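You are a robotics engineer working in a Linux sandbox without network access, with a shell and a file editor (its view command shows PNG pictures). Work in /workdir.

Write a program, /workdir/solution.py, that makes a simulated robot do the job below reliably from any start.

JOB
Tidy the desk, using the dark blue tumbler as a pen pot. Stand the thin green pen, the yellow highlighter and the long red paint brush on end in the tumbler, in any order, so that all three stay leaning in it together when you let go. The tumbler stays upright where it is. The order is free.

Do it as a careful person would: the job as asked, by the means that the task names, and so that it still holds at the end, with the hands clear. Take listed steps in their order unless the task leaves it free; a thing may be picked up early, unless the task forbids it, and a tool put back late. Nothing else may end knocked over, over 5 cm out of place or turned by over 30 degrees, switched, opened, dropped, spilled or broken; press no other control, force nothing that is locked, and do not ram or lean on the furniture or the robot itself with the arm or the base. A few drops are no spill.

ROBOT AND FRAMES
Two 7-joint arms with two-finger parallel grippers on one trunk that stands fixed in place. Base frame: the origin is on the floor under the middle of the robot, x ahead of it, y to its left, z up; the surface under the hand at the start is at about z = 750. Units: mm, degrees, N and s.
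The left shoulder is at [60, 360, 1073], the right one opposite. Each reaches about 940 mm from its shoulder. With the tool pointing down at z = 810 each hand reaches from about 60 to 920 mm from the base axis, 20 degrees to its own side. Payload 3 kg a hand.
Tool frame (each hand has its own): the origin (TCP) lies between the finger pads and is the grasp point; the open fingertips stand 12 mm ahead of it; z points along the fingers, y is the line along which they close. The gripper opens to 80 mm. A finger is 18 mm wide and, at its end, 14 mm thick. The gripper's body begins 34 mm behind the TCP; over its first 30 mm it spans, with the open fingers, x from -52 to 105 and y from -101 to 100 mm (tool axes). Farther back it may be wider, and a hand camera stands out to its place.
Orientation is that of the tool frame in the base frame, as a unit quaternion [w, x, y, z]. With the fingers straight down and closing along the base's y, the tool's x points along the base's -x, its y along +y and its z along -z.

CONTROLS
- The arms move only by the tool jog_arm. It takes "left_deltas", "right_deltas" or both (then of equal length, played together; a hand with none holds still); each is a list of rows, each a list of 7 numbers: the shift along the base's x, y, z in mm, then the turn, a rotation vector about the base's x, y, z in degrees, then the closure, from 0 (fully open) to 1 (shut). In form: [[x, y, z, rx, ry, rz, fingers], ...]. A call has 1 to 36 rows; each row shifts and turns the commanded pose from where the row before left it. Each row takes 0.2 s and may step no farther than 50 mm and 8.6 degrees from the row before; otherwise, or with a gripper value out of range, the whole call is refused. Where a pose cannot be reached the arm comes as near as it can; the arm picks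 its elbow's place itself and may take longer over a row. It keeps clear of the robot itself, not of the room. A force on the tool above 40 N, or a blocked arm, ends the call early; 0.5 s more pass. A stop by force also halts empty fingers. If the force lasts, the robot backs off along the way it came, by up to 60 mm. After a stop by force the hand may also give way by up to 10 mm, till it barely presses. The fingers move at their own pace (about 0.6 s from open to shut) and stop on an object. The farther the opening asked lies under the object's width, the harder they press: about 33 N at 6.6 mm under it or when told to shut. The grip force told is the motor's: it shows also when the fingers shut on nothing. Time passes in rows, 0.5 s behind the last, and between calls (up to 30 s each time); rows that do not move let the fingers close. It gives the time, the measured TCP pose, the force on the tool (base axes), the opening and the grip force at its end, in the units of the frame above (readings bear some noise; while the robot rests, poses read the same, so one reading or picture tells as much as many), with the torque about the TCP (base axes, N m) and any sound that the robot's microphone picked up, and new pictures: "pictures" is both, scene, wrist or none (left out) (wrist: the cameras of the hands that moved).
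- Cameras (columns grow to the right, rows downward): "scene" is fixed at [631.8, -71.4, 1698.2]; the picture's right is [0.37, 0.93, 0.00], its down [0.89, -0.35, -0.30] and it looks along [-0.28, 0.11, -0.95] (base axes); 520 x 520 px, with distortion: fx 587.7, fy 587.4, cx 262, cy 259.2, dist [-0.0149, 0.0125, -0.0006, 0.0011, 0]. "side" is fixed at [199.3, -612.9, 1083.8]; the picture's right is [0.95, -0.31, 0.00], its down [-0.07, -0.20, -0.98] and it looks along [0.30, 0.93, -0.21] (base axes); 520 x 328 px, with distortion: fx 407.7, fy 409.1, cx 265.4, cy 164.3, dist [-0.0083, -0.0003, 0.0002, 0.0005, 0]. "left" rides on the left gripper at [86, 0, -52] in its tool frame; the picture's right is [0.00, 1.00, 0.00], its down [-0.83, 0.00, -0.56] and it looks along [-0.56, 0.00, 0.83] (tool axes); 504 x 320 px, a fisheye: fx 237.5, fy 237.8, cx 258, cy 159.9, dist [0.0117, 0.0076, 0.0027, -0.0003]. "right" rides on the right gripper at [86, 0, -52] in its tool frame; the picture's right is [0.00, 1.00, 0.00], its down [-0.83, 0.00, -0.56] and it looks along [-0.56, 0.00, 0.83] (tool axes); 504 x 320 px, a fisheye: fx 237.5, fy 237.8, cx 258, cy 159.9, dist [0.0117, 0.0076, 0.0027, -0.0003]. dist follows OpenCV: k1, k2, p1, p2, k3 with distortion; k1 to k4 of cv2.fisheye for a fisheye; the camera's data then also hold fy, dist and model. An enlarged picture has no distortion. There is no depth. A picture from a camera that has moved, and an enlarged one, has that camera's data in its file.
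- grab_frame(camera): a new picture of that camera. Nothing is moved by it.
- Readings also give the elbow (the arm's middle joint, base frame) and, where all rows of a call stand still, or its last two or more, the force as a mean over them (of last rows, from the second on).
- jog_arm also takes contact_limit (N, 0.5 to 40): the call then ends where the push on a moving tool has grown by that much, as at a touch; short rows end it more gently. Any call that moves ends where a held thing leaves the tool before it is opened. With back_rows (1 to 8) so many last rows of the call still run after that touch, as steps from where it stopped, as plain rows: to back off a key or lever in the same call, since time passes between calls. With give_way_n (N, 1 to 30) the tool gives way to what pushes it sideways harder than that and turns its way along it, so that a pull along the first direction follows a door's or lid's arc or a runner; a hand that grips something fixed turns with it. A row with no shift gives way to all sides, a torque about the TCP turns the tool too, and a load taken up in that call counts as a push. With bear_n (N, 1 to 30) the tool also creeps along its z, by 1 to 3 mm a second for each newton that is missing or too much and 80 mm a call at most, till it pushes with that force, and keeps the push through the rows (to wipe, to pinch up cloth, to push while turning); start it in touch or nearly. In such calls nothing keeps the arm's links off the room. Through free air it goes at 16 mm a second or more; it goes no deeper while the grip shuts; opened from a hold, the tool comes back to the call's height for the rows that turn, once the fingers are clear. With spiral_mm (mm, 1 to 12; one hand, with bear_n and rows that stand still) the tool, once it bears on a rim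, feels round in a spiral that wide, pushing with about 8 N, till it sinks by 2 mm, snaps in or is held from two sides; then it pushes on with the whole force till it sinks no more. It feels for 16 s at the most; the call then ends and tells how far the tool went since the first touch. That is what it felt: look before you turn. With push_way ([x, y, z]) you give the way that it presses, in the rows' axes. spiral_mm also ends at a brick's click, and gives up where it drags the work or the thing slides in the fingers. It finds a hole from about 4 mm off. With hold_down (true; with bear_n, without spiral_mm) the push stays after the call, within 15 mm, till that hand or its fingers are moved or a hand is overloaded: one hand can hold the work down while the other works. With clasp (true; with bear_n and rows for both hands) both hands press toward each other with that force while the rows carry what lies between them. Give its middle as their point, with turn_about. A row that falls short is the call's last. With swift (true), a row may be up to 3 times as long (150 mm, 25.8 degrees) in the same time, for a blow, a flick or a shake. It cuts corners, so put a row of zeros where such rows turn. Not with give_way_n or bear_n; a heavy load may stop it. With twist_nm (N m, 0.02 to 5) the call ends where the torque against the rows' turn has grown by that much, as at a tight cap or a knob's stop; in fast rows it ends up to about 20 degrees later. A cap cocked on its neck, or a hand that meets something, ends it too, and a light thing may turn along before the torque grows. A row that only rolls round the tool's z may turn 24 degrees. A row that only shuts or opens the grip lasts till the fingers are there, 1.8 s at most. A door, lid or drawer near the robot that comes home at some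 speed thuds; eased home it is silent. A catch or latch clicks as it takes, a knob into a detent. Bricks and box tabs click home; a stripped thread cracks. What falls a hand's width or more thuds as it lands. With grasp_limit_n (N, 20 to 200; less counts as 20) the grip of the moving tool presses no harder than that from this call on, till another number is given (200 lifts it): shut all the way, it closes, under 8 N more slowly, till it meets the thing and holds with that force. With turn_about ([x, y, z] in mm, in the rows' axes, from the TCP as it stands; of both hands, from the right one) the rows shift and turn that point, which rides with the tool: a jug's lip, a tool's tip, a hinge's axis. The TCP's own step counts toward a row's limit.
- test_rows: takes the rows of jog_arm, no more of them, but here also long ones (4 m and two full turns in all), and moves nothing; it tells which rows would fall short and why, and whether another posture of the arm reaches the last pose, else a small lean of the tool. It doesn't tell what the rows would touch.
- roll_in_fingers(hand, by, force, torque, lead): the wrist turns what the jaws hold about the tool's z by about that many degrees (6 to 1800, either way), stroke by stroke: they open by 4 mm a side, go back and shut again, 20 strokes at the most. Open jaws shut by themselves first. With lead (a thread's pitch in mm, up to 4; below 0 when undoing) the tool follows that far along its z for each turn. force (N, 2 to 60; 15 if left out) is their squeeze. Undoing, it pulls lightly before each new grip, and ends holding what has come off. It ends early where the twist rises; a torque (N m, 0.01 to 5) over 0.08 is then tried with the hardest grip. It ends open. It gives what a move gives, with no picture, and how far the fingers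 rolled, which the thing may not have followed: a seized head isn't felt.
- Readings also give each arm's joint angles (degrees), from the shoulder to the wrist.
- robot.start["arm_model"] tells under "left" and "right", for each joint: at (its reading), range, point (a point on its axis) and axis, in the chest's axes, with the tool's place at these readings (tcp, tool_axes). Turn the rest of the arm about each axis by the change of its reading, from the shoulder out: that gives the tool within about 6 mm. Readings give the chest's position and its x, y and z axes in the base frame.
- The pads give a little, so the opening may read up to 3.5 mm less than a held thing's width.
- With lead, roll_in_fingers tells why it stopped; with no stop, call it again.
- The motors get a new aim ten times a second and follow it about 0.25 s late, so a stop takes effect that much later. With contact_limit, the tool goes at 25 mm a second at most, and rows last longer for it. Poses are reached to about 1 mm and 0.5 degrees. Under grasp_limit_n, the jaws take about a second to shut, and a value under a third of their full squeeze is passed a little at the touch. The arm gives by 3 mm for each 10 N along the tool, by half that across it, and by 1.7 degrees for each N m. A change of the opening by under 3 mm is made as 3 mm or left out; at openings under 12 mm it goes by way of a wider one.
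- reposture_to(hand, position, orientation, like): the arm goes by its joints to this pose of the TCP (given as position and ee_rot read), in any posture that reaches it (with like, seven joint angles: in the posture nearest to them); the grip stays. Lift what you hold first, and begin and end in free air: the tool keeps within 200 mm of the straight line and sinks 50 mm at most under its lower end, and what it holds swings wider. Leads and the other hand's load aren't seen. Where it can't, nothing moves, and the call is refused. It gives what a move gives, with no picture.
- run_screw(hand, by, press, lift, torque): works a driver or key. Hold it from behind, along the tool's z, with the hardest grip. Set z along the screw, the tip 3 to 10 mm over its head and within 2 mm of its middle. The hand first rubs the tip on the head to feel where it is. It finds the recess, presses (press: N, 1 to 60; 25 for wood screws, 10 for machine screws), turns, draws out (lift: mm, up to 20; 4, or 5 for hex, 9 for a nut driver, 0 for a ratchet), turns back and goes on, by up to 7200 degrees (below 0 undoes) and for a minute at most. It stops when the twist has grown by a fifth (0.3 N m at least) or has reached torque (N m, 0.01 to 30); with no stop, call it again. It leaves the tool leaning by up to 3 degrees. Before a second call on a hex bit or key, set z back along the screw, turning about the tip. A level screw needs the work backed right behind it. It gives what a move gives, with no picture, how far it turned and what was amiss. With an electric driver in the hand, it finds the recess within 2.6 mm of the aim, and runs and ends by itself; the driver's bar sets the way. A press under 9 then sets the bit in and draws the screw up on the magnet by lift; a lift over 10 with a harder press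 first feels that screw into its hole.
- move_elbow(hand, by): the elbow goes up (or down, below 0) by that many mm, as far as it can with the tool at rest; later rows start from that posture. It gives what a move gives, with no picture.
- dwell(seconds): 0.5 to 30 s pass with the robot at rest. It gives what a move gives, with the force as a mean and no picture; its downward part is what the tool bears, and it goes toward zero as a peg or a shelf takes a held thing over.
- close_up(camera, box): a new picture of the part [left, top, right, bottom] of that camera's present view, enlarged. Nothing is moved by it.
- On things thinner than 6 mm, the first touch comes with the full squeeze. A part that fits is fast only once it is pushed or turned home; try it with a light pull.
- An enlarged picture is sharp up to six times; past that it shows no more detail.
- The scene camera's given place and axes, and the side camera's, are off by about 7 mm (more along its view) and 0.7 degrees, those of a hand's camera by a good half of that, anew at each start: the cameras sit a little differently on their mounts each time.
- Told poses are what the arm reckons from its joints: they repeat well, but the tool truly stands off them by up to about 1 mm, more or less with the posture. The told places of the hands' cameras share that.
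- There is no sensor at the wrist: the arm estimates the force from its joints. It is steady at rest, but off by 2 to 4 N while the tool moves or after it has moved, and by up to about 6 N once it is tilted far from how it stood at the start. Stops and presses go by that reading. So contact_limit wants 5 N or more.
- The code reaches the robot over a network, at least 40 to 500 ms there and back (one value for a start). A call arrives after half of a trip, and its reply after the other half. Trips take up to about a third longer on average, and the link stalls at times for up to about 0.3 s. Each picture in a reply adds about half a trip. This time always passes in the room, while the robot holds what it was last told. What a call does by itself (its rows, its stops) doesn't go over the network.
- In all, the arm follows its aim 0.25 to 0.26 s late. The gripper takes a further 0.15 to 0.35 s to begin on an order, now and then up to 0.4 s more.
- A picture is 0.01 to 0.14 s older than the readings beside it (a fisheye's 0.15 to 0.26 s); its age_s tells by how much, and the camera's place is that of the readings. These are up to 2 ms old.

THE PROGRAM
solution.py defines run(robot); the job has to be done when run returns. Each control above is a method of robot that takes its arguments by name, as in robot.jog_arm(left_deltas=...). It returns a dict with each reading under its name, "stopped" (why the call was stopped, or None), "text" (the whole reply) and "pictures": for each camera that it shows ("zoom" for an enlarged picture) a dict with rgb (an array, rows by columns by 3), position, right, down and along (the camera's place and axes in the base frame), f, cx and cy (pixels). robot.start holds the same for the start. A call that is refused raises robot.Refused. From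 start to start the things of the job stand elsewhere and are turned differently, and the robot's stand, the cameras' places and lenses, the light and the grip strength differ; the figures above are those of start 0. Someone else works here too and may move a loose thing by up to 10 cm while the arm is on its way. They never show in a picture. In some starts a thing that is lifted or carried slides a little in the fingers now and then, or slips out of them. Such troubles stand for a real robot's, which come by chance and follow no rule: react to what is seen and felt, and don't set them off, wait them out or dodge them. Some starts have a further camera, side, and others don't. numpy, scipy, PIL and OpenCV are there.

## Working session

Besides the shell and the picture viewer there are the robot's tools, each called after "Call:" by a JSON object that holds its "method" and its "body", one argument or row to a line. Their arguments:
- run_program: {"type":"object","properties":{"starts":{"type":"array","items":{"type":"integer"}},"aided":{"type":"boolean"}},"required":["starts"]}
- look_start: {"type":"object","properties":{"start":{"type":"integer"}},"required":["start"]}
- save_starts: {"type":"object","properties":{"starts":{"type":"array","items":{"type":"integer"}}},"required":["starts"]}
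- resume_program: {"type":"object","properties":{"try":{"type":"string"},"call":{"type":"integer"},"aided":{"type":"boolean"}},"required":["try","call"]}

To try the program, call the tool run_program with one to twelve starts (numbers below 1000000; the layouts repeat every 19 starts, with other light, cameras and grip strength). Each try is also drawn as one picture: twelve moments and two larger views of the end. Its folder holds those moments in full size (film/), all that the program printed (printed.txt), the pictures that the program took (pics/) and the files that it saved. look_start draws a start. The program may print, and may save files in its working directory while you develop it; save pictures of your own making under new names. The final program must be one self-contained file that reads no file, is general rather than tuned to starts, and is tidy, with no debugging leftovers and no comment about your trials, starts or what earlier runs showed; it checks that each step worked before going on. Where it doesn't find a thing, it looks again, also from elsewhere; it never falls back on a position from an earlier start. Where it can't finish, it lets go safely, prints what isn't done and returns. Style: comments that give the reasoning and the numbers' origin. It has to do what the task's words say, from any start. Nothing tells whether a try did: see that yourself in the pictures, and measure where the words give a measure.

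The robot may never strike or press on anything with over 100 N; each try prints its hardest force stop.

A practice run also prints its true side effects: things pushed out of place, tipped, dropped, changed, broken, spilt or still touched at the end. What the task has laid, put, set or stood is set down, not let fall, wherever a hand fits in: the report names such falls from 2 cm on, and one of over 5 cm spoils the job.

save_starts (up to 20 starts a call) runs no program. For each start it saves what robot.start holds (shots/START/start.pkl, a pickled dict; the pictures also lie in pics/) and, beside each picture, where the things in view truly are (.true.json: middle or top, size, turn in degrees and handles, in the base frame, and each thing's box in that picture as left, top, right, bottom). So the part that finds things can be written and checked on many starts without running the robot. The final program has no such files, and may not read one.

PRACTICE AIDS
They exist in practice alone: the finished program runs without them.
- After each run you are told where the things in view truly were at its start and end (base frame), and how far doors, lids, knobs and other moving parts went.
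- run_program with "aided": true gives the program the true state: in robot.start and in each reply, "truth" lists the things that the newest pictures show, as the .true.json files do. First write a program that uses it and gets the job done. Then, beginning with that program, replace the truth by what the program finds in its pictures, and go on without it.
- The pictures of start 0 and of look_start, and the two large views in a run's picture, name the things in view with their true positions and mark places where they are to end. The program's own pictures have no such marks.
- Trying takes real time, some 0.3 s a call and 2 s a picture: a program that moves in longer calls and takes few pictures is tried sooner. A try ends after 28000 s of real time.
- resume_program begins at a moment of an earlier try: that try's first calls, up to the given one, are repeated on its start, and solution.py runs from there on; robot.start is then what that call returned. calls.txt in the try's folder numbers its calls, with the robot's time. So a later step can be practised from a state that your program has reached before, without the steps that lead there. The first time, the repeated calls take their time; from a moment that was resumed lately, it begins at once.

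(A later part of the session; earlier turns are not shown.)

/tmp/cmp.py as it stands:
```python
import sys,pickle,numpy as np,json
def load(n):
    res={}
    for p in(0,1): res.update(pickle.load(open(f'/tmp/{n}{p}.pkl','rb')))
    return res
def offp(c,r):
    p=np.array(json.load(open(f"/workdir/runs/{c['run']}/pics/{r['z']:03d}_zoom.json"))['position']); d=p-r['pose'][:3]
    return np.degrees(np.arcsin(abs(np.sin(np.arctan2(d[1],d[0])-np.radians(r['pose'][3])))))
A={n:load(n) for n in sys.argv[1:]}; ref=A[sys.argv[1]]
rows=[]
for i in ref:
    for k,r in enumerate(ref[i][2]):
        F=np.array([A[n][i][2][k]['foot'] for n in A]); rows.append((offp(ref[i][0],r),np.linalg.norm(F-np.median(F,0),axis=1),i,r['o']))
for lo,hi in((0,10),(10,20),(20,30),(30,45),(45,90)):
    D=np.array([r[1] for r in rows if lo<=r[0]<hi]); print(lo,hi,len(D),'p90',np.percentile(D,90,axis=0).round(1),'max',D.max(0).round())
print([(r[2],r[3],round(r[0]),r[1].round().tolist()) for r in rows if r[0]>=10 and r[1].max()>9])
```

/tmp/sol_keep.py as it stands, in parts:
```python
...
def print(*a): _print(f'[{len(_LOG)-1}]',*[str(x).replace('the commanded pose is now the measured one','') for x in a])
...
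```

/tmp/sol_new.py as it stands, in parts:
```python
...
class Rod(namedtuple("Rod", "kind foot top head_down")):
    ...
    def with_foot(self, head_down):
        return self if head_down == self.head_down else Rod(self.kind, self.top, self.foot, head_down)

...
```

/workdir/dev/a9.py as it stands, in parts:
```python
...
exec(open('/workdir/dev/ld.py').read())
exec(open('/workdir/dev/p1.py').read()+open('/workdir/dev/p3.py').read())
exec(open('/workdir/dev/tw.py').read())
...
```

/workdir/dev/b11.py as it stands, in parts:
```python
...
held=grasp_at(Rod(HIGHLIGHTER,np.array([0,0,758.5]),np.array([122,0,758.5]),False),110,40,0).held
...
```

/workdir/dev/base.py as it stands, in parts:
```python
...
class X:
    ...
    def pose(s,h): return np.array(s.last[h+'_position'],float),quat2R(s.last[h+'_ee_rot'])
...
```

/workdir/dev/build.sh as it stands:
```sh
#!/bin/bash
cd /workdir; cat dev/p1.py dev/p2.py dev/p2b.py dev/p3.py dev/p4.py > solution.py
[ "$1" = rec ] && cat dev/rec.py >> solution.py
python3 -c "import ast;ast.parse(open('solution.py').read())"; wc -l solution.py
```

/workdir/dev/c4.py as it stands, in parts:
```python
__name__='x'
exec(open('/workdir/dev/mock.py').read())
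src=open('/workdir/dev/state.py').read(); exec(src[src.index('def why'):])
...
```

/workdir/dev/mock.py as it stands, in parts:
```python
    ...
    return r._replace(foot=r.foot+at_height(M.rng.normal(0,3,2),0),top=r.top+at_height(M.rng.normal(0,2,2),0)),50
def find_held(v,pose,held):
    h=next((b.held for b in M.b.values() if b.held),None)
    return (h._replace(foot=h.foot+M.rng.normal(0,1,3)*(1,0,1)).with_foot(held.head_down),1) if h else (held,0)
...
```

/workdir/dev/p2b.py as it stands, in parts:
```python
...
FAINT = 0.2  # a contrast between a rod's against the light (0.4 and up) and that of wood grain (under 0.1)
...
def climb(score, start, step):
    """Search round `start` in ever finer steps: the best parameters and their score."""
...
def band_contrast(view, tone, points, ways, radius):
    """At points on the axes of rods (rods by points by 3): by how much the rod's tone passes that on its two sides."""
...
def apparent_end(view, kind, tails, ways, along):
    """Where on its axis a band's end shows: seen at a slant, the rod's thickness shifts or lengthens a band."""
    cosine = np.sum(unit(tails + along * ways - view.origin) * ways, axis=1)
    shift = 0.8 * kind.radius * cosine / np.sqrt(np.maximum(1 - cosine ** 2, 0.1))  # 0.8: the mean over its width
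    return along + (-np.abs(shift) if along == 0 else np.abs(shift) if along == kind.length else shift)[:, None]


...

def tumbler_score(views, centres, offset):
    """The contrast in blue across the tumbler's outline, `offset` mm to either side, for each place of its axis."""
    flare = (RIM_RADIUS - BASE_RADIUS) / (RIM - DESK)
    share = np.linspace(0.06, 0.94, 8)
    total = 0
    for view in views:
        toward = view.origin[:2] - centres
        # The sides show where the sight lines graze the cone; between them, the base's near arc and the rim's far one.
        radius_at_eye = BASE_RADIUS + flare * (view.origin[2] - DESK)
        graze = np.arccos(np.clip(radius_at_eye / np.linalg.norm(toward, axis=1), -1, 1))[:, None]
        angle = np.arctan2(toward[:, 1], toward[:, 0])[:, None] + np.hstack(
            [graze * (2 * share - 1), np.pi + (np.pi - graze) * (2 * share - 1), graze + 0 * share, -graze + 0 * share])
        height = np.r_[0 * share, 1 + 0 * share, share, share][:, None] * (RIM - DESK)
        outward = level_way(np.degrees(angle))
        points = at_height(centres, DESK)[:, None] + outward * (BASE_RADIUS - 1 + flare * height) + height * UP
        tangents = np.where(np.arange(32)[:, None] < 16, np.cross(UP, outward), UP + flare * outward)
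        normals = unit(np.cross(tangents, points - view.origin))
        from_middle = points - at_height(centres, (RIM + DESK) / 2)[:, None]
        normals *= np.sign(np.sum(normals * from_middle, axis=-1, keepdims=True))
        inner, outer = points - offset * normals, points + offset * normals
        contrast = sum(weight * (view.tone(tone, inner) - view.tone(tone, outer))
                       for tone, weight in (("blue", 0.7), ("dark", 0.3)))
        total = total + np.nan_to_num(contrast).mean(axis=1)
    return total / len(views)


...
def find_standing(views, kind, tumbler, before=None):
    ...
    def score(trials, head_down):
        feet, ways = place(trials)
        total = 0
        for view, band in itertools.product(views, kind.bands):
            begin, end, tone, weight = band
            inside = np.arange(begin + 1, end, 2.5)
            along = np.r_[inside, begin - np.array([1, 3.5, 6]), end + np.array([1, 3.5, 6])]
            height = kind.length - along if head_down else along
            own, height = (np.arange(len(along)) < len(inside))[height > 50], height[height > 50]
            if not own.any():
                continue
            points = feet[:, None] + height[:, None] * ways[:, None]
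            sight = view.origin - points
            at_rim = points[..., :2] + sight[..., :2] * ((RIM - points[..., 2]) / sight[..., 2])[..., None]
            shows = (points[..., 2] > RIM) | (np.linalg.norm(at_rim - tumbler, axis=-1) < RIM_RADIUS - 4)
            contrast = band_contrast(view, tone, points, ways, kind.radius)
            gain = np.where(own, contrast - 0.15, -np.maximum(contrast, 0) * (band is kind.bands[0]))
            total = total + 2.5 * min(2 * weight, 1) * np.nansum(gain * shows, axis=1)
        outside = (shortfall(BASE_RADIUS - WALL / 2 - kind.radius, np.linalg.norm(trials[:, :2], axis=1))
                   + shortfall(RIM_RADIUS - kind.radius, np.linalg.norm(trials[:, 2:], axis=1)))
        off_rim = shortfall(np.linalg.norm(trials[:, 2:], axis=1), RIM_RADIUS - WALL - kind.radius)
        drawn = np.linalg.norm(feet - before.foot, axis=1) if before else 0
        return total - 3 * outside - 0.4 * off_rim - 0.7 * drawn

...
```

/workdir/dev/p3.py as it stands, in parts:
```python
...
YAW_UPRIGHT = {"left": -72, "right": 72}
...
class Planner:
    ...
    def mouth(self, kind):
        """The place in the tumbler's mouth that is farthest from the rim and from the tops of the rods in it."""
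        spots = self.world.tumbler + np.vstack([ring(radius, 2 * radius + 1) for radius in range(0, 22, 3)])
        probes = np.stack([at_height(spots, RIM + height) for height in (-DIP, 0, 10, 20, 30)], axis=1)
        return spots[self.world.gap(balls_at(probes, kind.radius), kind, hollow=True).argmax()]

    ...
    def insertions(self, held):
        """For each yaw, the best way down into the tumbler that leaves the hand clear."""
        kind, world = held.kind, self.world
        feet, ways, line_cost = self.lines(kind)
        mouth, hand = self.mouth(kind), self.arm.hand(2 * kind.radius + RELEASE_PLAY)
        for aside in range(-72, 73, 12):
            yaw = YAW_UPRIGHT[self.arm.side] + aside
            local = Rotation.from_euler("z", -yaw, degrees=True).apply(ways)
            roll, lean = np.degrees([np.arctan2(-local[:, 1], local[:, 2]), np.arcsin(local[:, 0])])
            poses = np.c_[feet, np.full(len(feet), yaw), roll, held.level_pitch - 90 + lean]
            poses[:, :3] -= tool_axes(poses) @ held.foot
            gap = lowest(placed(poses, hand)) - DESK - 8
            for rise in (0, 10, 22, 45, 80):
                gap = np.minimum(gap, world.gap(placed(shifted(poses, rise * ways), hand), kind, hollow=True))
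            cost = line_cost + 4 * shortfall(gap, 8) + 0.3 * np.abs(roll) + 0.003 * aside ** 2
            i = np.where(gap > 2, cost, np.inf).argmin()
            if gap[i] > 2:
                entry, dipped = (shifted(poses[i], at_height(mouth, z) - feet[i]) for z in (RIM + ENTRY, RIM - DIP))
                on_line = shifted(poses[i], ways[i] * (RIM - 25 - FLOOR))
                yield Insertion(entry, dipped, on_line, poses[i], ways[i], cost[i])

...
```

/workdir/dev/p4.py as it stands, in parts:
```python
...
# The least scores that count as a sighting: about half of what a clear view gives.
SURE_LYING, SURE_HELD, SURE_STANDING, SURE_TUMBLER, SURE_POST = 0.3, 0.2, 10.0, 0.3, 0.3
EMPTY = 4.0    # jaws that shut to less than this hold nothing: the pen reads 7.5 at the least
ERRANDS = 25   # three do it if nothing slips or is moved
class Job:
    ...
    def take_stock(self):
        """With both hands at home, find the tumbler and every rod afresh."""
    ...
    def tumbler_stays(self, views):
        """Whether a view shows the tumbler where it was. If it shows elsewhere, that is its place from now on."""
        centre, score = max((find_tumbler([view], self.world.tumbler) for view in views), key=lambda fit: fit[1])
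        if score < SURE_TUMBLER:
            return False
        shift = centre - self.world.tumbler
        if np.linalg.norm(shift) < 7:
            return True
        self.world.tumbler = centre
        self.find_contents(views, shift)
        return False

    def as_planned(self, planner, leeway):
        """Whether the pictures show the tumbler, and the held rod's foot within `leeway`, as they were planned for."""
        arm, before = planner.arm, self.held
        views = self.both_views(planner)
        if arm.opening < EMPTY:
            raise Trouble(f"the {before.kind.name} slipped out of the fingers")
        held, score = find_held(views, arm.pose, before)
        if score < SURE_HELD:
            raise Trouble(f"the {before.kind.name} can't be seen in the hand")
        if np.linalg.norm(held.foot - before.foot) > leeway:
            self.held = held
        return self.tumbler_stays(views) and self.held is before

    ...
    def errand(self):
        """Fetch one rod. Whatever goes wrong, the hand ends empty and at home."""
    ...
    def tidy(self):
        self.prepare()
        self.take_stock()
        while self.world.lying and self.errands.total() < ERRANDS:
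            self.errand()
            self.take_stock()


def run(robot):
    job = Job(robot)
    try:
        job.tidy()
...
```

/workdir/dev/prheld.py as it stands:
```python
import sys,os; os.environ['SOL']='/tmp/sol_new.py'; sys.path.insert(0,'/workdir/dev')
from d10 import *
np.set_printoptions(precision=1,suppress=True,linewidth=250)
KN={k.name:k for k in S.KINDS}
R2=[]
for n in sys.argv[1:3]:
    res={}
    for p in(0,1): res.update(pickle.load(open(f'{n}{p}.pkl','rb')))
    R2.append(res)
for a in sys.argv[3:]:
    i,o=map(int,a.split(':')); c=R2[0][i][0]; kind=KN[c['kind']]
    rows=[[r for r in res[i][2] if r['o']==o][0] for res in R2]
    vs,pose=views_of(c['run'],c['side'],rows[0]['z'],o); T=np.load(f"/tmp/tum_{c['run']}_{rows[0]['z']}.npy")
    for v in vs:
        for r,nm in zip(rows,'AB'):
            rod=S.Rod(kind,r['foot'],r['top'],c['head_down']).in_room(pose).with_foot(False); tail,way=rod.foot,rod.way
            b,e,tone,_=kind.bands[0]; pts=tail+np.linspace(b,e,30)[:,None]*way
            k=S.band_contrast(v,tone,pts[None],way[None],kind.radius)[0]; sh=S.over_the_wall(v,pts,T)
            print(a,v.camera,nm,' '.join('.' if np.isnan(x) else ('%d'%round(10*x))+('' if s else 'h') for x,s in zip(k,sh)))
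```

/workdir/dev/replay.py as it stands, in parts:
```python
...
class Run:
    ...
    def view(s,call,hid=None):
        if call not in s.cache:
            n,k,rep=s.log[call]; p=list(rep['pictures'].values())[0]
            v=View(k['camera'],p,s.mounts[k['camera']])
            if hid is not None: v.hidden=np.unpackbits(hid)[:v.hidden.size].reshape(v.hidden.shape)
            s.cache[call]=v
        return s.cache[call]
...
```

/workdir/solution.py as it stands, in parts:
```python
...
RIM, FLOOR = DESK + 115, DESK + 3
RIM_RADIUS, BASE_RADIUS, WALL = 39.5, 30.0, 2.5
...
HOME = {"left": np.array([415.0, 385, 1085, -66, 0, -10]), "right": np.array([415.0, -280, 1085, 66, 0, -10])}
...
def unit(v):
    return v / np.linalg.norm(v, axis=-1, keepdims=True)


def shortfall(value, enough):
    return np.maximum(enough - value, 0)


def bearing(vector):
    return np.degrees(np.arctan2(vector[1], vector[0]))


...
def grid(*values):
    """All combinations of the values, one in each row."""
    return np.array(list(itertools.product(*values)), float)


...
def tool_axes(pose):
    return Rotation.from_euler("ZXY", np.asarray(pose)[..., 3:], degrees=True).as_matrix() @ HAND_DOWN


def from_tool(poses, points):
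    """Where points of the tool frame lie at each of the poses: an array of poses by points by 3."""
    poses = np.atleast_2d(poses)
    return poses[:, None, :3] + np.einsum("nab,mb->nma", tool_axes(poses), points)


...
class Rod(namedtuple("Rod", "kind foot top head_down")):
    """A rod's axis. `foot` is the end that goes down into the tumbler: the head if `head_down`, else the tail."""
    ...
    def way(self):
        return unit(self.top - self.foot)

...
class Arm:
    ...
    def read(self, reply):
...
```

```bash
cd /workdir; python3 - <<'EOF'
s=open('/workdir/dev/p2b.py').read()
a=s.index('def find_held('); b=s.index('def tumbler_score(')
new='''def not_walled_in(view, points, tumbler):
    """Which of the points are outside the tumbler, or show through its mouth."""
    sight = view.origin - points
    at_rim = points[..., :2] + sight[..., :2] * ((RIM - points[..., 2]) / sight[..., 2])[..., None]
    outside = (points[..., 2] > RIM) | (np.linalg.norm(points[..., :2] - tumbler, axis=-1) > RIM_RADIUS)
    return outside | (np.linalg.norm(at_rim - tumbler, axis=-1) < RIM_RADIUS - 4)


def paint_shown(view, kind, tails, ways, pose, tumbler):
    """About how many mm of paint a view shows on rods held at `pose`, less what it should show and does not.

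    Each stretch counts by its size in the picture, or a rod that pointed at the camera would score for paint that
    takes up no room there. The view may have the rod 2 mm off the middle between the pads: that is the camera's
    error, which would pass for a wide pivot when seen from the front."""
    begin, end, tone, _ = kind.bands[0]
    first, last = (apparent_end(view, kind, tails, ways, along) for along in (begin, end))
    edges = tails[:, None] + (first + (last - first) * np.linspace(0, 1, 71))[..., None] * ways[:, None]
    points = (edges[:, 1:] + edges[:, :-1]) / 2
    angles = np.linalg.norm(np.diff(unit(edges - view.origin), axis=1), axis=-1)
    sizes = angles * np.linalg.norm(pose[:3] - view.origin) * not_walled_in(view, points, tumbler)
    scores = []
    for off in (-2, 0, 2):
        contrast = band_contrast(view, tone, points + off * tool_axes(pose)[:, 1], ways, kind.radius)
        gain = np.clip(contrast, 0, 1.1) - 0.4  # from this near the paint gives 0.6 in the shade, else over 1
        scores.append(np.nansum(sizes * gain, axis=1) - abs(off) / 2)
    return np.max(scores, axis=0)


def find_held(views, pose, held, tumbler):
    """The rod in the hand at `pose`, and its score. It is taken to sit as `held` unless the views speak against that.

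    The pads keep it in the tool's x-z plane, in which it can slide along itself, creep across and pivot."""
    kind = held.kind
    reach = -held.foot @ held.way
    pinch, tilt = held.foot + reach * held.way, np.arctan2(held.way[2], held.way[0])

    def place(trials):
        angle = tilt + np.radians(trials[:, 2])
        ways = np.c_[np.cos(angle), 0 * angle, np.sin(angle)]
        feet = pinch + (trials[:, :1] - reach) * ways + trials[:, 1:2] * np.cross((0, 1, 0), ways)
        return feet, feet + kind.length * ways

    def score(trials):
        feet, tops = (from_tool(pose, ends)[0] for ends in place(trials))
        tails, heads = (tops, feet) if held.head_down else (feet, tops)
        shown = sum(paint_shown(view, kind, tails, unit(heads - tails), pose, tumbler) for view in views)
        return shown - np.abs(trials) @ (0.2, 0.6, 0.35)

    trials = grid(np.arange(-36, 37, 9), (0,), np.arange(-60, 61, 2.5))
    values, most = climb(score, trials[score(trials).argmax()], (4, 2, 1.5))
    (foot,), (top,) = place(values[None])
    return Rod(kind, foot, top, held.head_down), most


'''
s=s[:a]+new+s[b:]
old='''            sight = view.origin - points
            at_rim = points[..., :2] + sight[..., :2] * ((RIM - points[..., 2]) / sight[..., 2])[..., None]
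            shows = (points[..., 2] > RIM) | (np.linalg.norm(at_rim - tumbler, axis=-1) < RIM_RADIUS - 4)
'''
assert old in s
s=s.replace(old,'').replace("np.nansum(gain * shows, axis=1)","np.nansum(gain * not_walled_in(view, points, tumbler), axis=1)")
open('/workdir/dev/p2b.py','w').write(s)

s=open('/workdir/dev/p3.py').read()
old='''        for aside in range(-72, 73, 12):
            yaw = YAW_UPRIGHT[self.arm.side] + aside
'''
new='''        watched_from = bearing(HOME[self.other.side][:2] - world.tumbler)
        for aside in range(-72, 73, 12):
            yaw = YAW_UPRIGHT[self.arm.side] + aside
            # A pivot in the fingers shows to the other hand only from the side; from 35 degrees on it is good to 4 mm.
            blind = shortfall(abs(yaw - watched_from), 35)
'''
assert old in s
s=s.replace(old,new).replace("0.3 * np.abs(roll) + 0.003 * aside ** 2","0.3 * np.abs(roll) + 0.003 * aside ** 2 + blind")
open('/workdir/dev/p3.py','w').write(s)

s=open('/workdir/dev/p4.py').read()
s=s.replace("find_held(views, arm.pose, before)","find_held(views, arm.pose, before, self.world.tumbler)")
s=s.replace("SURE_TUMBLER, SURE_POST = 0.3, 0.2, 10.0, 0.3, 0.3","SURE_TUMBLER, SURE_POST = 0.3, 10.0, 10.0, 0.3, 0.3")
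open('/workdir/dev/p4.py','w').write(s)
EOF
dev/build.sh; awk 'length>120{print FILENAME": "FNR}' dev/p*.py; grep -n "find_held" dev/mock.py
export OMP_NUM_THREADS=1
ev(){ n=$1; shift; (python3 dev/evheld.py solution.py /tmp/$n 0 & python3 dev/evheld.py solution.py /tmp/$n 1; wait); echo "== $n $@"; python3 dev/shheld.py /tmp/$n | cut -c1-200; }
time ev n5; python3 /tmp/cmp.py old n2 n3 n4 n5;  python3 dev/prheld.py /tmp/old /tmp/n5 $(python3 - <<'EOF'
import pickle
res={}
for p in(0,1): res.update(pickle.load(open(f'/tmp/n5{p}.pkl','rb')))
print(' '.join(f"{i}:{r['o']}" for i in (80,148) for r in res[i][2]))
EOF
) | grep ' B '
```

```text
1546 solution.py
dev/prheld.py: 19
154:def find_held(v,pose,held):
== n5 
off-plane [18. 32. 45. 57. 71.]
3 010_start12 r hig 40| off45 112:47/15 117:46/1 123:46/2d
10 010_start16 r pen 40| off19 270:40/39d 275:39/2d
13 010_start17 r pen 40| off79 141:40/40d 146:40/0d
15 010_start4 r hig 40| off49 119:45/10 124:45/1 130:45/1d
29 011_start25 r pai 40| off3 270:48/23 275:48/2 281:48/1d
49 013_start1907 l hig 40| off45 114:55/30 120:54/1 125:54/1d
50 013_start1907 r pen 40| off57 237:45/13 242:45/0 247:45/0d
59 015_start1910 r pen 40| off39 223:47/17 229:47/0 235:47/0d
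71 015_start1917 r hig 40| off81 106:43/9 114:44/0 120:44/2d
73 015_start1917 r pai 40| off53 381:48/22 388:48/1 393:48/1d
77 015_start1922 l hig 39| off42 145:43/9 151:43/0 157:43/0d
90 016_start3803 r pen 40| off0 163:40/0 169:40/0 176:40/0 181:39/3d 189:47/18 195:45/4(42) 200:45/1d(41)
91 016_start3803 l pai 40| off28 303:42/9 309:41/1 315:41/1d
114 019_start5710 l pai 40| off42 284:43/11d 291:42/4d 297:43/3d
124 019_start5714 r hig 40| off49 100:52/26 108:52/1 114:52/1d
144 020_start5701 r pai 40| off37 337:46/14 344:46/0 350:46/1d
147 020_start5702 l pai 39| off33 307:45/13 314:45/1 319:45/2d
155 020_start5705 l hig 40| off45 98:44/9 105:44/0 111:44/1d
160 020_start5706 r pai 40| off4 316:45/14 321:46/3d 329:45/2(40) 335:45/0 343:40/12 349:31/25 358:38/19 364:38/1d 372:38/0 377:38/0d
highlighter first 57 [2.  3.7 8.5] >8: 7
highlighter later 98 [1.1 1.9 2.7] >8: 0
pen first 55 [1.3 2.  4.1] >8: 4
pen later 96 [0.7 1.2 2.2] >8: 1
paint brush first 55 [2.5 5.3 9.9] >8: 7
paint brush later 98 [1.2 2.  3.5] >8: 3
scores [(30.14, 80), (38.42, 148), (40.55, 148), (44.52, 89), (44.62, 77), (47.18, 49), (51.26, 112), (51.81, 90), (52.25, 83), (53.79, 139), (55.31, 101), (55.38, 80)] [ 66.58  90.39 139.14]
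0 10 56 p90 [21.9  5.7  3.1  5.6  3.8] max [89. 36. 32. 19.  8.]
10 20 21 p90 [8.4 3.1 5.9 1.5 2. ] max [17. 11. 14. 10. 10.]
20 30 35 p90 [4.9 5.1 4.6 5.  4.7] max [ 7.  9.  8. 11. 11.]
30 45 152 p90 [3.9 1.9 1.7 2.8 2.7] max [8. 4. 5. 4. 4.]
45 90 195 p90 [2.6 1.3 1.4 1.3 1.3] max [7. 3. 3. 3. 2.]
[(84, 172, 23, [0.0, 9.0, 8.0, 6.0, 5.0]), (84, 178, 23, [4.0, 6.0, 6.0, 9.0, 8.0]), (84, 184, 24, [0.0, 3.0, 3.0, 11.0, 11.0]), (90, 189, 11, [17.0, 3.0, 6.0, 1.0, 0.0]), (90, 195, 11, [13.0, 8.0, 9.0, 10.0, 10.0]), (90, 200, 11, [8.0, 11.0, 14.0, 9.0, 9.0])]
80:96 right B 5 5 5 5 5 4 4 4 5 4 4 4 3 4 5 6 6 -1 6 7 8 7 . . . . . . . .
80:96 left B 10 11 11 10 8 7 5 4 4 4 5 5 5 5 5 4 4 5 -1 5 6 6 6 . . . . . . .
80:102 right B 9 9 9 9 9 8 8 7 8 8 8 8 8 8 8 9 9 0 8 8 9 5 . . . . . . . .
80:102 left B 10 11 11 11 11 11 10 7 5 4 5 6 5 5 4 3 3 4 -2 5 5 5 6 . . . . . . .
148:100 right B 4 4 4 4 3 3 3 3 3 3 3 3 4 4 3 4 4 0 4 4 5 5 5 6 . . . . . .
148:100 left B 11 11 11 11 11 12 11 11 11 11 11 10 10 9 9 9 9 7 1 9 10 8 8 . . . . . . .
148:107 right B 5 4 4 4 3 3 3 3 3 2 4 4 3 3 3 5 4 0 4 5 5 6 6 7 . . . . . .
148:107 left B 11 11 11 11 12 11 11 11 11 11 11 11 11 10 9 9 9 7 1 7 8 9 7 . . . . . . .
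148:113 right B 12 12 12 11 11 10 10 11 10 10 11 11 11 10 11 11 8 4 11 10 11 11 11 11 8 . . . . .
148:113 left B 12 12 12 12 12 12 11 11 11 11 11 11 11 11 10 10 9 8 0 8 7 7 8 8 . . . . . .
real	1m29.496s
user	2m44.401s
sys	0m10.254s
```

```bash
cd /workdir; python3 - <<'EOF'
s=open('/workdir/dev/p2b.py').read()
old="        gain = np.clip(contrast, 0, 1.1) - 0.4  # from this near the paint gives 0.6 in the shade, else over 1\n"
new="        gain = np.interp(contrast, (0, FAINT, 1.1), (-0.5, 0, 0.7))  # from this near, a clear sight gives 1.1\n"
assert old in s
open('/workdir/dev/p2b.py','w').write(s.replace(old,new))
s=open('/workdir/dev/mock.py').read()
open('/workdir/dev/mock.py','w').write(s.replace("def find_held(v,pose,held):","def find_held(v,pose,held,tumbler):"))
EOF
dev/build.sh; sed -n 150,165p dev/mock.py
export OMP_NUM_THREADS=1
ev(){ n=$1; shift; (python3 dev/evheld.py solution.py /tmp/$n 0 & python3 dev/evheld.py solution.py /tmp/$n 1; wait); echo "== $n $@"; python3 dev/shheld.py /tmp/$n | cut -c1-200; }
time ev n6; python3 /tmp/cmp.py old n2 n3 n5 n6
```

```text
1546 solution.py
def find_standing(v,k,t,before=None):
    r=M.w.standing.get(k)
    if not r: return before,0
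    return r._replace(foot=r.foot+at_height(M.rng.normal(0,3,2),0),top=r.top+at_height(M.rng.normal(0,2,2),0)),50
def find_held(v,pose,held,tumbler):
    h=next((b.held for b in M.b.values() if b.held),None)
    return (h._replace(foot=h.foot+M.rng.normal(0,1,3)*(1,0,1)).with_foot(held.head_down),1) if h else (held,0)
_choose=Job.choose
def choose(s):
    t=time.process_time(); r=_choose(s); p=r[0]; M.errands+=1; M.shifts+=not r[1]
    print('  >','stand' if r[1] else 'SHIFT',p.grasp.held.kind.name,p.planner.arm.side,p.grasp.pose,np.array(p.grasp.pinch[:4],float),'cost %.0f'%p.grasp.cost,len(p.waypoints),'%.1fs'%(time.process_time()-t)); return r
Job.choose=choose
_lower=Job.lower
def lower(s,p,i): print('    in',i.pose[3:],'cost %.0f'%i.cost,np.degrees(p.arm.joints)); return _lower(s,p,i)
Job.lower=lower
from scipy.stats import norm
== n6 
off-plane [18. 32. 45. 57. 71.]
3 010_start12 r hig 40| off45 112:47/15 117:47/0 123:46/3d
10 010_start16 r pen 40| off19 270:40/39d 275:39/1d
13 010_start17 r pen 40| off79 141:40/40d 146:40/1d
15 010_start4 r hig 40| off49 119:45/10 124:45/0 130:45/1d
29 011_start25 r pai 40| off3 270:35/12 275:34/5(48) 281:34/0d(48)
49 013_start1907 l hig 40| off45 114:55/31 120:55/2 125:54/1d
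50 013_start1907 r pen 40| off57 237:45/12 242:45/1 247:45/1d
59 015_start1910 r pen 40| off39 223:46/15 229:46/0 235:46/1d
71 015_start1917 r hig 40| off81 106:43/9 114:43/0 120:44/2d
73 015_start1917 r pai 40| off53 381:48/22 388:48/1 393:48/1d
77 015_start1922 l hig 39| off42 145:43/8 151:43/0 157:44/2d
90 016_start3803 r pen 40| off0 163:40/0 169:39/2 176:40/2 181:39/2d 189:47/18 195:46/3(42) 200:43/6d
91 016_start3803 l pai 40| off28 303:42/8 309:42/1 315:42/1d
114 019_start5710 l pai 40| off42 284:43/11d 291:43/0d 297:43/1d
124 019_start5714 r hig 40| off49 100:51/25 108:51/0 114:52/1d
144 020_start5701 r pai 40| off37 337:46/14 344:46/1 350:46/0d
147 020_start5702 l pai 39| off33 307:45/13 314:45/1 319:45/2d
155 020_start5705 l hig 40| off45 98:44/9 105:44/0 111:44/0d
160 020_start5706 r pai 40| off4 316:45/14 321:46/2d 329:45/2(40) 335:45/0(40) 343:41/12 349:31/27 358:38/20 364:38/2d 372:38/0 377:38/0d
highlighter first 57 [1.5 3.7 8.2] >8: 7
highlighter later 98 [1.1 1.8 2.5] >8: 0
pen first 55 [1.3 2.4 4.9] >8: 4
pen later 96 [0.9 1.5 2.1] >8: 1
paint brush first 55 [ 2.5  5.5 10.1] >8: 7
paint brush later 98 [1.2 1.9 3.3] >8: 3
scores [(48.49, 80), (53.04, 90), (53.16, 148), (54.43, 148), (57.92, 77), (58.0, 90), (58.2, 89), (58.27, 149), (58.79, 90), (61.03, 49), (62.02, 90), (62.74, 149)] [ 69.41  94.66 140.6 ]
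0 10 56 p90 [22.2  5.8  2.7  3.3  5.1] max [90. 35. 32.  8. 41.]
10 20 21 p90 [8.4 3.1 5.9 2.  2. ] max [17. 11. 14. 10. 12.]
20 30 35 p90 [4.8 5.1 4.6 4.7 4.9] max [ 7.  9.  8. 11. 11.]
30 45 152 p90 [4.  2.2 1.6 2.4 2.8] max [8. 4. 5. 4. 4.]
45 90 195 p90 [2.5 1.4 1.5 1.3 1.3] max [7. 3. 3. 2. 2.]
[(84, 172, 23, [0.0, 9.0, 8.0, 5.0, 5.0]), (84, 184, 24, [0.0, 3.0, 3.0, 11.0, 11.0]), (90, 189, 11, [17.0, 3.0, 6.0, 0.0, 1.0]), (90, 195, 11, [13.0, 8.0, 9.0, 10.0, 8.0]), (90, 200, 11, [8.0, 11.0, 14.0, 9.0, 12.0])]
real	1m39.886s
user	3m3.959s
sys	0m9.557s
```

```bash
cd /workdir; python3 - <<'EOF'
s=open('/workdir/dev/p4.py').read()
s=s.replace("SURE_TUMBLER, SURE_POST = 0.3, 10.0, 10.0, 0.3, 0.3","SURE_TUMBLER, SURE_POST = 0.3, 25.0, 10.0, 0.3, 0.3")
s=s.replace('''EMPTY = 4.0 ''','''MOVED = 7.0    # two sightings of the tumbler at rest differ by less than this
EMPTY = 4.0 ''').replace("if np.linalg.norm(shift) < 7:","if np.linalg.norm(shift) < MOVED:")
old='''        self.take_stock()
        while self.world.lying and self.errands.total() < ERRANDS:
            self.errand()
            self.take_stock()
'''
new='''        self.take_stock()
        first_seen = self.world.tumbler
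        while self.world.lying and self.errands.total() < ERRANDS:
            self.errand()
            self.take_stock()
        shift = np.linalg.norm(self.world.tumbler - first_seen)
        if shift > MOVED:
            print(f"The tumbler ends {shift:.0f} mm from where it was first seen.")
'''
assert old in s
open('/workdir/dev/p4.py','w').write(s.replace(old,new))
s=open('/workdir/dev/mock.py').read()
s=s.replace(".with_foot(held.head_down),1) if h",".with_foot(held.head_down),100) if h")
s=s.replace("print('    in',i.pose[3:],","print('    in off%.0f'%abs(i.pose[3]-bearing(HOME[p.other.side][:2]-p.world.tumbler)),i.pose[3:],")
open('/workdir/dev/mock.py','w').write(s)
EOF
dev/build.sh; export OMP_NUM_THREADS=1; (python3 dev/mock.py 0 0:19 > /tmp/mk0.txt 2>&1 & python3 dev/mock.py 2 300:316 > /tmp/mk2.txt 2>&1; wait); for f in /tmp/mk0.txt /tmp/mk2.txt; do grep -v '^  ' $f | cut -c1-150; grep -o 'off[0-9]*' $f | tr -d of | sort -n | tr '\n' ' '; echo; done
```

```text
1551 solution.py
Still running in the background as job /tmp/bash_jobs.1000/5b0537b090e4 (pid 7846).
```

```bash
cat /tmp/bash_jobs.1000/5b0537b090e4/stdout | cut -c1-400
```

```text
1551 solution.py
===== 0 layout 0
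CARRY hig plain 15 0.28 safe 22 0.23 1 2 0.1s
CARRY pen plain 31 0.96 safe 46 0.37 1 3 0.2s
CARRY pai plain 16 0.25 safe 23 0.22 1 2 0.1s
Done: all three stand in the tumbler.
RESULT 0 OK errands 3 shifts 0 bad 0 calls 189 tests 56 cpu 16
===== 1 layout 1
CARRY hig plain 21 0.18 safe 24 0.15 3 3 0.2s
CARRY pen plain 22 0.28 safe 24 0.09 2 2 0.1s
CARRY pai plain 28 0.64 safe 26 0.19 2 2 0.2s
Done: all three stand in the tumbler.
RESULT 1 OK errands 3 shifts 0 bad 0 calls 186 tests 59 cpu 22
===== 2 layout 2
CARRY hig plain 24 0.16 safe 24 0.16 4 4 0.2s
CARRY pen plain 36 8.93 safe 44 0.15 3 3 0.1s
CARRY pai plain 24 0.76 safe 28 0.25 2 3 0.2s
Done: all three stand in the tumbler.
RESULT 2 OK errands 3 shifts 0 bad 0 calls 190 tests 67 cpu 17
===== 3 layout 3
CARRY hig plain 24 1.27 safe 28 0.20 2 4 0.1s
CARRY pen plain 25 1.84 safe 37 0.49 1 3 0.3s
CARRY pai plain 19 0.14 safe 23 0.11 1 3 0.1s
Done: all three stand in the tumbler.
RESULT 3 OK errands 4 shifts 1 bad 0 calls 220 tests 49 cpu 37
===== 4 layout 4
CARRY hig plain 25 0.73 safe 24 0.12 2 2 0.1s
CARRY pen plain 33 1.40 safe 27 0.81 3 2 0.8s
CARRY pai plain 25 0.55 safe 25 0.08 2 2 0.1s
Done: all three stand in the tumbler.
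RESULT 4 OK errands 4 shifts 1 bad 0 calls 221 tests 55 cpu 27
===== 5 layout 5
CARRY hig plain 37 0.14 safe 25 0.08 2 2 0.1s
CARRY pen plain 28 0.44 safe 32 0.10 2 4 0.2s
CARRY pai plain 21 0.10 safe 27 0.09 3 2 0.1s
Done: all three stand in the tumbler.
RESULT 5 OK errands 4 shifts 1 bad 0 calls 222 tests 95 cpu 30
===== 6 layout 6
CARRY hig plain 26 0.36 safe 26 0.36 3 3 0.2s
CARRY pen plain 25 3.56 safe 38 0.32 1 3 0.1s
CARRY pai plain 36 1.48 safe 37 0.87 3 4 0.3s
Done: all three stand in the tumbler.
RESULT 6 OK errands 4 shifts 1 bad 0 calls 223 tests 55 cpu 25
===== 7 layout 7
CARRY hig plain 29 0.36 safe 27 0.13 2 2 0.1s
CARRY pen plain 25 0.23 safe 24 0.12 2 2 0.1s
CARRY pai plain 26 0.26 safe 24 0.15 3 2 0.1s
Done: all three stand in the tumbler.
RESULT 7 OK errands 3 shifts 0 bad 0 calls 185 tests 42 cpu 14
===== 8 layout 8
CARRY hig plain 27 1.56 safe 28 0.32 2 3 0.1s
CARRY pen plain 24 0.56 safe 39 0.41 1 3 0.1s
CARRY pai plain 19 0.36 safe 24 0.28 1 2 0.1s
Done: all three stand in the tumbler.
RESULT 8 OK errands 3 shifts 0 bad 0 calls 188 tests 64 cpu 22
===== 9 layout 9
CARRY hig plain 21 0.12 safe 25 0.13 1 2 0.1s
CARRY pen plain 19 0.82 safe 17 0.13 2 2 0.2s
CARRY pai plain 22 0.08 safe 22 0.08 3 3 0.1s
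Done: all three stand in the tumbler.
RESULT 9 OK errands 5 shifts 2 bad 0 calls 255 tests 82 cpu 37
===== 10 layout 10
CARRY hig plain 26 2.86 safe 25 0.24 2 2 0.2s
CARRY pen plain 26 1.89 safe 24 0.16 2 2 0.1s
CARRY pai plain 21 0.86 safe 19 0.09 2 2 0.2s
Done: all three stand in the tumbler.
RESULT 10 OK errands 3 shifts 0 bad 0 calls 185 tests 47 cpu 19
===== 11 layout 11
CARRY hig plain 27 0.59 safe 39 0.17 1 3 0.2s
CARRY pen plain 25 0.48 safe 26 0.11 2 2 0.1s
CARRY pai plain 37 0.12 safe 24 0.13 4 2 0.2s
Done: all three stand in the tumbler.
RESULT 11 OK errands 3 shifts 0 bad 0 calls 185 tests 58 cpu 19
===== 12 layout 12
CARRY hig plain 13 0.38 safe 13 0.38 1 1 0.1s
CARRY pen plain 14 0.40 safe 14 0.40 1 1 0.1s
CARRY pai plain 29 0.52 safe 43 0.36 1 3 0.3s
Done: all three stand in the tumbler.
RESULT 12 OK errands 3 shifts 0 bad 0 calls 187 tests 54 cpu 31
===== 13 layout 13
!! left hand hits by 9 at [  97.  233. 1108.] from the tumbler
CARRY hig plain 13 0.12 safe 13 0.12 1 1 0.1s
CARRY pen plain 29 3.71 safe 36 0.92 4 2 0.7s
CARRY pai plain 15 0.25 safe 18 0.12 3 2 0.1s
Done: all three stand in the tumbler.
RESULT 13 OK errands 3 shifts 0 bad 1 calls 183 tests 59 cpu 14
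===== 14 layout 14
CARRY hig plain 23 0.23 safe 31 0.15 1 4 0.2s
CARRY pen plain 33 0.38 safe 39 0.14 4 2 0.4s
CARRY pai plain 24 0.11 safe 19 0.09 4 2 0.1s
Done: all three stand in the tumbler.
RESULT 14 OK errands 3 shifts 0 bad 0 calls 187 tests 55 cpu 20
===== 15 layout 15
CARRY hig plain 34 0.24 safe 44 0.13 2 3 0.1s
CARRY pen plain 17 0.12 safe 20 0.10 1 2 0.1s
CARRY pai plain 34 0.13 safe 34 0.13 2 2 0.3s
Done: all three stand in the tumbler.
RESULT 15 OK errands 4 shifts 1 bad 0 calls 219 tests 81 cpu 42
===== 16 layout 16
CARRY hig plain 27 1.22 safe 33 0.15 2 4 0.1s
CARRY pen plain 18 0.52 safe 22 0.15 3 2 0.1s
CARRY pai plain 19 0.41 safe 18 0.16 3 2 0.1s
Done: all three stand in the tumbler.
RESULT 16 OK errands 3 shifts 0 bad 0 calls 187 tests 90 cpu 16
===== 17 layout 17
!! left hand hits by 2 at [ -76.  286. 1156.] from the tumbler
CARRY hig plain 35 2.31 safe 34 0.80 2 4 0.3s
CARRY pen plain 23 1.05 safe 23 0.33 2 2 0.1s
CARRY pai plain 25 0.39 safe 29 0.40 1 2 0.2s
Done: all three stand in the tumbler.
RESULT 17 OK errands 4 shifts 1 bad 1 calls 221 tests 68 cpu 41
===== 18 layout 18
CARRY hig plain 34 0.35 safe 37 0.13 3 3 0.1s
CARRY pen plain 28 0.10 safe 28 0.10 3 3 0.1s
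CARRY pai plain 39 1.04 safe 40 0.38 3 4 0.3s
Done: all three stand in the tumbler.
RESULT 18 OK errands 4 shifts 1 bad 0 calls 225 tests 83 cpu 37
24 27 30 30 31 32 32 32 35 37 38 39 39 40 41 41 43 43 43 43 44 44 44 44 44 44 46 46 47 48 48 48 50 50 50 51 55 55 56 59 60 62 63 63 65 67 68 71 75 76 77 77 77 79 90 91 103 
===== 300 layout 15
CARRY hig plain 34 0.25 safe 44 0.14 2 3 0.2s
Fetching the pen: the pen is not where it was seen
CARRY pen plain 17 0.10 safe 23 0.08 1 2 0.1s
CARRY pai plain 19 0.11 safe 19 0.11 1 1 0.1s
Done: all three stand in the tumbler.
RESULT 300 OK errands 5 shifts 2 bad 0 calls 239 tests 83 cpu 39
===== 301 layout 16
Fetching the highlighter: the highlighter is not where it was seen
CARRY hig plain 29 0.31 safe 30 0.15 3 4 0.1s
CARRY pen plain 23 0.43 safe 36 0.12 1 3 0.1s
CARRY pai plain 20 0.37 safe 19 0.14 3 2 0.2s
Fetching the paint brush: the held thing left the tool
CARRY pai plain 18 0.09 safe 18 0.09 1 1 0.1s
Fetching the paint brush: the held thing left the tool
CARRY pai plain 16 0.08 safe 16 0.08 1 1 0.1s
Done: all three stand in the tumbler.
RESULT 301 OK errands 6 shifts 1 bad 0 calls 276 tests 125 cpu 73
===== 302 layout 17
!! left hand hits by 2 at [ -35.  301. 1156.] from the tumbler
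Fetching the highlighter: the highlighter is not where it was seen
Fetching the highlighter: the held thing left the tool
CARRY hig plain 20 1.50 safe 24 0.21 2 3 0.1s
Fetching the pen: the held thing left the tool
CARRY pen plain 19 0.87 safe 23 0.20 2 3 0.1s
CARRY pai plain 29 0.97 safe 27 0.22 2 2 0.2s
Done: all three stand in the tumbler.
RESULT 302 OK errands 8 shifts 2 bad 1 calls 337 tests 135 cpu 62
===== 303 layout 18
Fetching the highlighter: the highlighter is not where it was seen
CARRY hig plain 20 0.71 safe 24 0.09 2 4 0.1s
CARRY hig plain 1 0.01 safe 1 0.01 1 1 0.0s
CARRY pen plain 17 0.07 safe 17 0.07 1 1 0.1s
Fetching the pen: the held thing left the tool
CARRY pen plain 23 0.10 safe 23 0.10 1 1 0.1s
CARRY pai plain 26 1.32 safe 37 0.95 1 4 0.5s
Done: all three stand in the tumbler.
RESULT 303 OK errands 6 shifts 1 bad 0 calls 282 tests 67 cpu 42
===== 304 layout 0
Fetching the highlighter: the highlighter is not where it was seen
CARRY hig plain 32 2.72 safe 26 0.29 2 2 0.1s
CARRY hig plain 3 0.33 safe 3 0.33 1 1 0.0s
CARRY pen plain 17 0.38 safe 17 0.38 1 1 0.1s
Fetching the pen: the held thing left the tool
Fetching the pen: the held thing left the tool
CARRY pen plain 31 0.44 safe 31 0.25 2 3 0.1s
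CARRY pen plain 1 0.06 safe 1 0.06 1 1 0.0s
CARRY pai plain 21 0.37 safe 25 0.24 1 2 0.1s
Done: all three stand in the tumbler.
RESULT 304 OK errands 7 shifts 2 bad 0 calls 312 tests 70 cpu 33
===== 305 layout 1
Fetching the highlighter: the highlighter is not where it was seen
CARRY hig plain 20 0.37 safe 23 0.08 2 2 0.1s
CARRY pen plain 17 0.07 safe 17 0.07 1 1 0.1s
CARRY pai plain 28 0.75 safe 30 0.16 2 3 0.2s
Done: all three stand in the tumbler.
RESULT 305 OK errands 4 shifts 0 bad 0 calls 206 tests 73 cpu 21
===== 306 layout 2
CARRY hig plain 24 0.44 safe 23 0.18 3 2 0.1s
Fetching the highlighter: the held thing left the tool
Fetching the highlighter: the highlighter is not where it was seen
CARRY hig plain 30 0.22 safe 26 0.14 3 2 0.1s
CARRY pen plain 36 9.02 safe 42 3.56 3 4 1.1s
CARRY pai plain 20 0.24 safe 20 0.24 1 1 0.1s
Fetching the paint brush: the held thing left the tool
CARRY pai plain 25 0.28 safe 21 0.23 2 2 0.1s
Done: all three stand in the tumbler.
RESULT 306 OK errands 6 shifts 0 bad 0 calls 273 tests 68 cpu 36
===== 307 layout 3
Fetching the highlighter: the highlighter is not where it was seen
CARRY pen plain 29 1.27 safe 32 0.22 2 2 0.2s
Fetching the pen: the held thing left the tool
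CARRY pen plain 19 0.33 safe 19 0.33 3 3 0.5s
Fetching the pen: the held thing left the tool
CARRY pen plain 26 1.60 safe 32 0.34 2 4 0.2s
CARRY hig plain 33 0.31 safe 34 0.17 3 4 0.1s
CARRY pai plain 26 0.16 safe 26 0.16 3 3 0.1s
Done: all three stand in the tumbler.
RESULT 307 OK errands 7 shifts 1 bad 0 calls 314 tests 125 cpu 60
===== 308 layout 4
CARRY hig plain 24 0.67 safe 24 0.11 2 2 0.1s
Fetching the highlighter: the held thing left the tool
Fetching the highlighter: the highlighter is not where it was seen
CARRY hig plain 23 0.62 safe 40 0.47 1 2 0.3s
CARRY hig plain 2 0.04 safe 2 0.04 1 1 0.0s
CARRY pen plain 20 0.90 safe 24 0.14 2 4 0.1s
CARRY pai plain 26 0.40 safe 28 0.06 2 3 0.1s
Done: all three stand in the tumbler.
RESULT 308 OK errands 8 shifts 3 bad 0 calls 348 tests 135 cpu 62
===== 309 layout 5
Fetching the highlighter: the highlighter is not where it was seen
CARRY hig plain 35 0.42 safe 31 0.09 3 2 0.1s
CARRY pen plain 28 0.45 safe 32 0.10 2 4 0.3s
Fetching the paint brush: the held thing left the tool
Fetching the paint brush: the held thing left the tool
CARRY pai plain 18 0.26 safe 25 0.05 2 2 0.1s
Done: all three stand in the tumbler.
RESULT 309 OK errands 8 shifts 4 bad 0 calls 336 tests 127 cpu 52
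===== 310 layout 6
Fetching the highlighter: the highlighter is not where it was seen
CARRY hig plain 38 0.61 safe 41 0.49 3 4 0.4s
Fetching the highlighter: the held thing left the tool
CARRY hig plain 42 1.03 safe 43 0.72 3 4 0.4s
CARRY pen plain 35 16.03 safe 40 1.45 3 4 0.4s
CARRY pai plain 37 1.47 safe 38 0.82 3 4 0.3s
CARRY pai plain 1 0.08 safe 1 0.08 1 1 0.1s
Done: all three stand in the tumbler.
RESULT 310 OK errands 7 shifts 3 bad 0 calls 321 tests 61 cpu 73
===== 311 layout 7
Fetching the highlighter: the highlighter is not where it was seen
CARRY hig plain 30 0.35 safe 28 0.13 2 2 0.1s
CARRY pen plain 27 0.25 safe 26 0.09 2 2 0.1s
Fetching the pen: the held thing left the tool
CARRY pen plain 25 0.27 safe 24 0.11 2 2 0.2s
CARRY pai plain 20 0.11 safe 24 0.09 1 2 0.1s
Done: all three stand in the tumbler.
RESULT 311 OK errands 5 shifts 0 bad 0 calls 239 tests 59 cpu 23
===== 312 layout 8
Fetching the highlighter: the highlighter is not where it was seen
CARRY hig plain 33 0.81 safe 51 0.38 1 3 0.1s
Fetching the highlighter: the held thing left the tool
CARRY hig plain 35 0.77 safe 52 0.38 1 3 0.1s
CARRY pen plain 29 0.63 safe 29 0.63 1 1 0.3s
CARRY pai plain 28 0.41 safe 36 0.23 3 3 0.1s
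CARRY pai plain 2 0.14 safe 2 0.14 1 1 0.1s
Done: all three stand in the tumbler.
RESULT 312 OK errands 5 shifts 0 bad 0 calls 251 tests 117 cpu 41
===== 313 layout 9
Fetching the highlighter: the highlighter is not where it was seen
CARRY hig plain 14 0.10 safe 14 0.10 1 1 0.1s
CARRY pen plain 20 0.91 safe 17 0.12 2 2 0.1s
Fetching the pen: the held thing left the tool
CARRY pen plain 21 1.20 safe 18 0.15 2 2 0.2s
CARRY pai plain 22 0.08 safe 22 0.08 3 3 0.1s
Done: all three stand in the tumbler.
RESULT 313 OK errands 8 shifts 3 bad 0 calls 338 tests 106 cpu 46
===== 314 layout 10
Fetching the highlighter: the highlighter is not where it was seen
CARRY hig plain 31 0.49 safe 31 0.49 2 2 0.2s
CARRY pen plain 26 3.40 safe 27 0.31 2 2 0.1s
Fetching the pen: the held thing left the tool
CARRY pen plain 24 2.32 safe 23 0.23 2 2 0.1s
CARRY pai plain 21 0.30 safe 21 0.30 1 1 0.1s
Done: all three stand in the tumbler.
RESULT 314 OK errands 6 shifts 1 bad 0 calls 271 tests 88 cpu 22
===== 315 layout 11
CARRY hig plain 26 1.12 safe 33 0.35 1 4 0.1s
Fetching the highlighter: the held thing left the tool
Fetching the highlighter: the highlighter is not where it was seen
CARRY hig plain 33 0.39 safe 33 0.39 2 2 0.1s
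Fetching the highlighter: the held thing left the tool
CARRY hig plain 27 1.78 safe 35 0.21 2 3 0.1s
CARRY pen plain 32 0.97 safe 30 0.17 2 2 0.1s
CARRY pai plain 19 0.85 safe 24 0.22 2 2 0.1s
Done: all three stand in the tumbler.
RESULT 315 OK errands 6 shifts 0 bad 0 calls 275 tests 115 cpu 36
15 28 31 32 32 34 35 35 36 39 41 41 41 42 43 44 44 44 44 44 45 47 47 47 47 47 48 48 48 50 50 50 50 50 51 52 52 53 53 53 55 59 62 66 74 75 77 77 
```

```bash
cd /workdir; dev/build.sh; cp solution.py dev/final_v6.py; python3 -m pyflakes solution.py 2>/dev/null; awk 'length>120' solution.py | wc -l
```

```text
1551 solution.py
0
```

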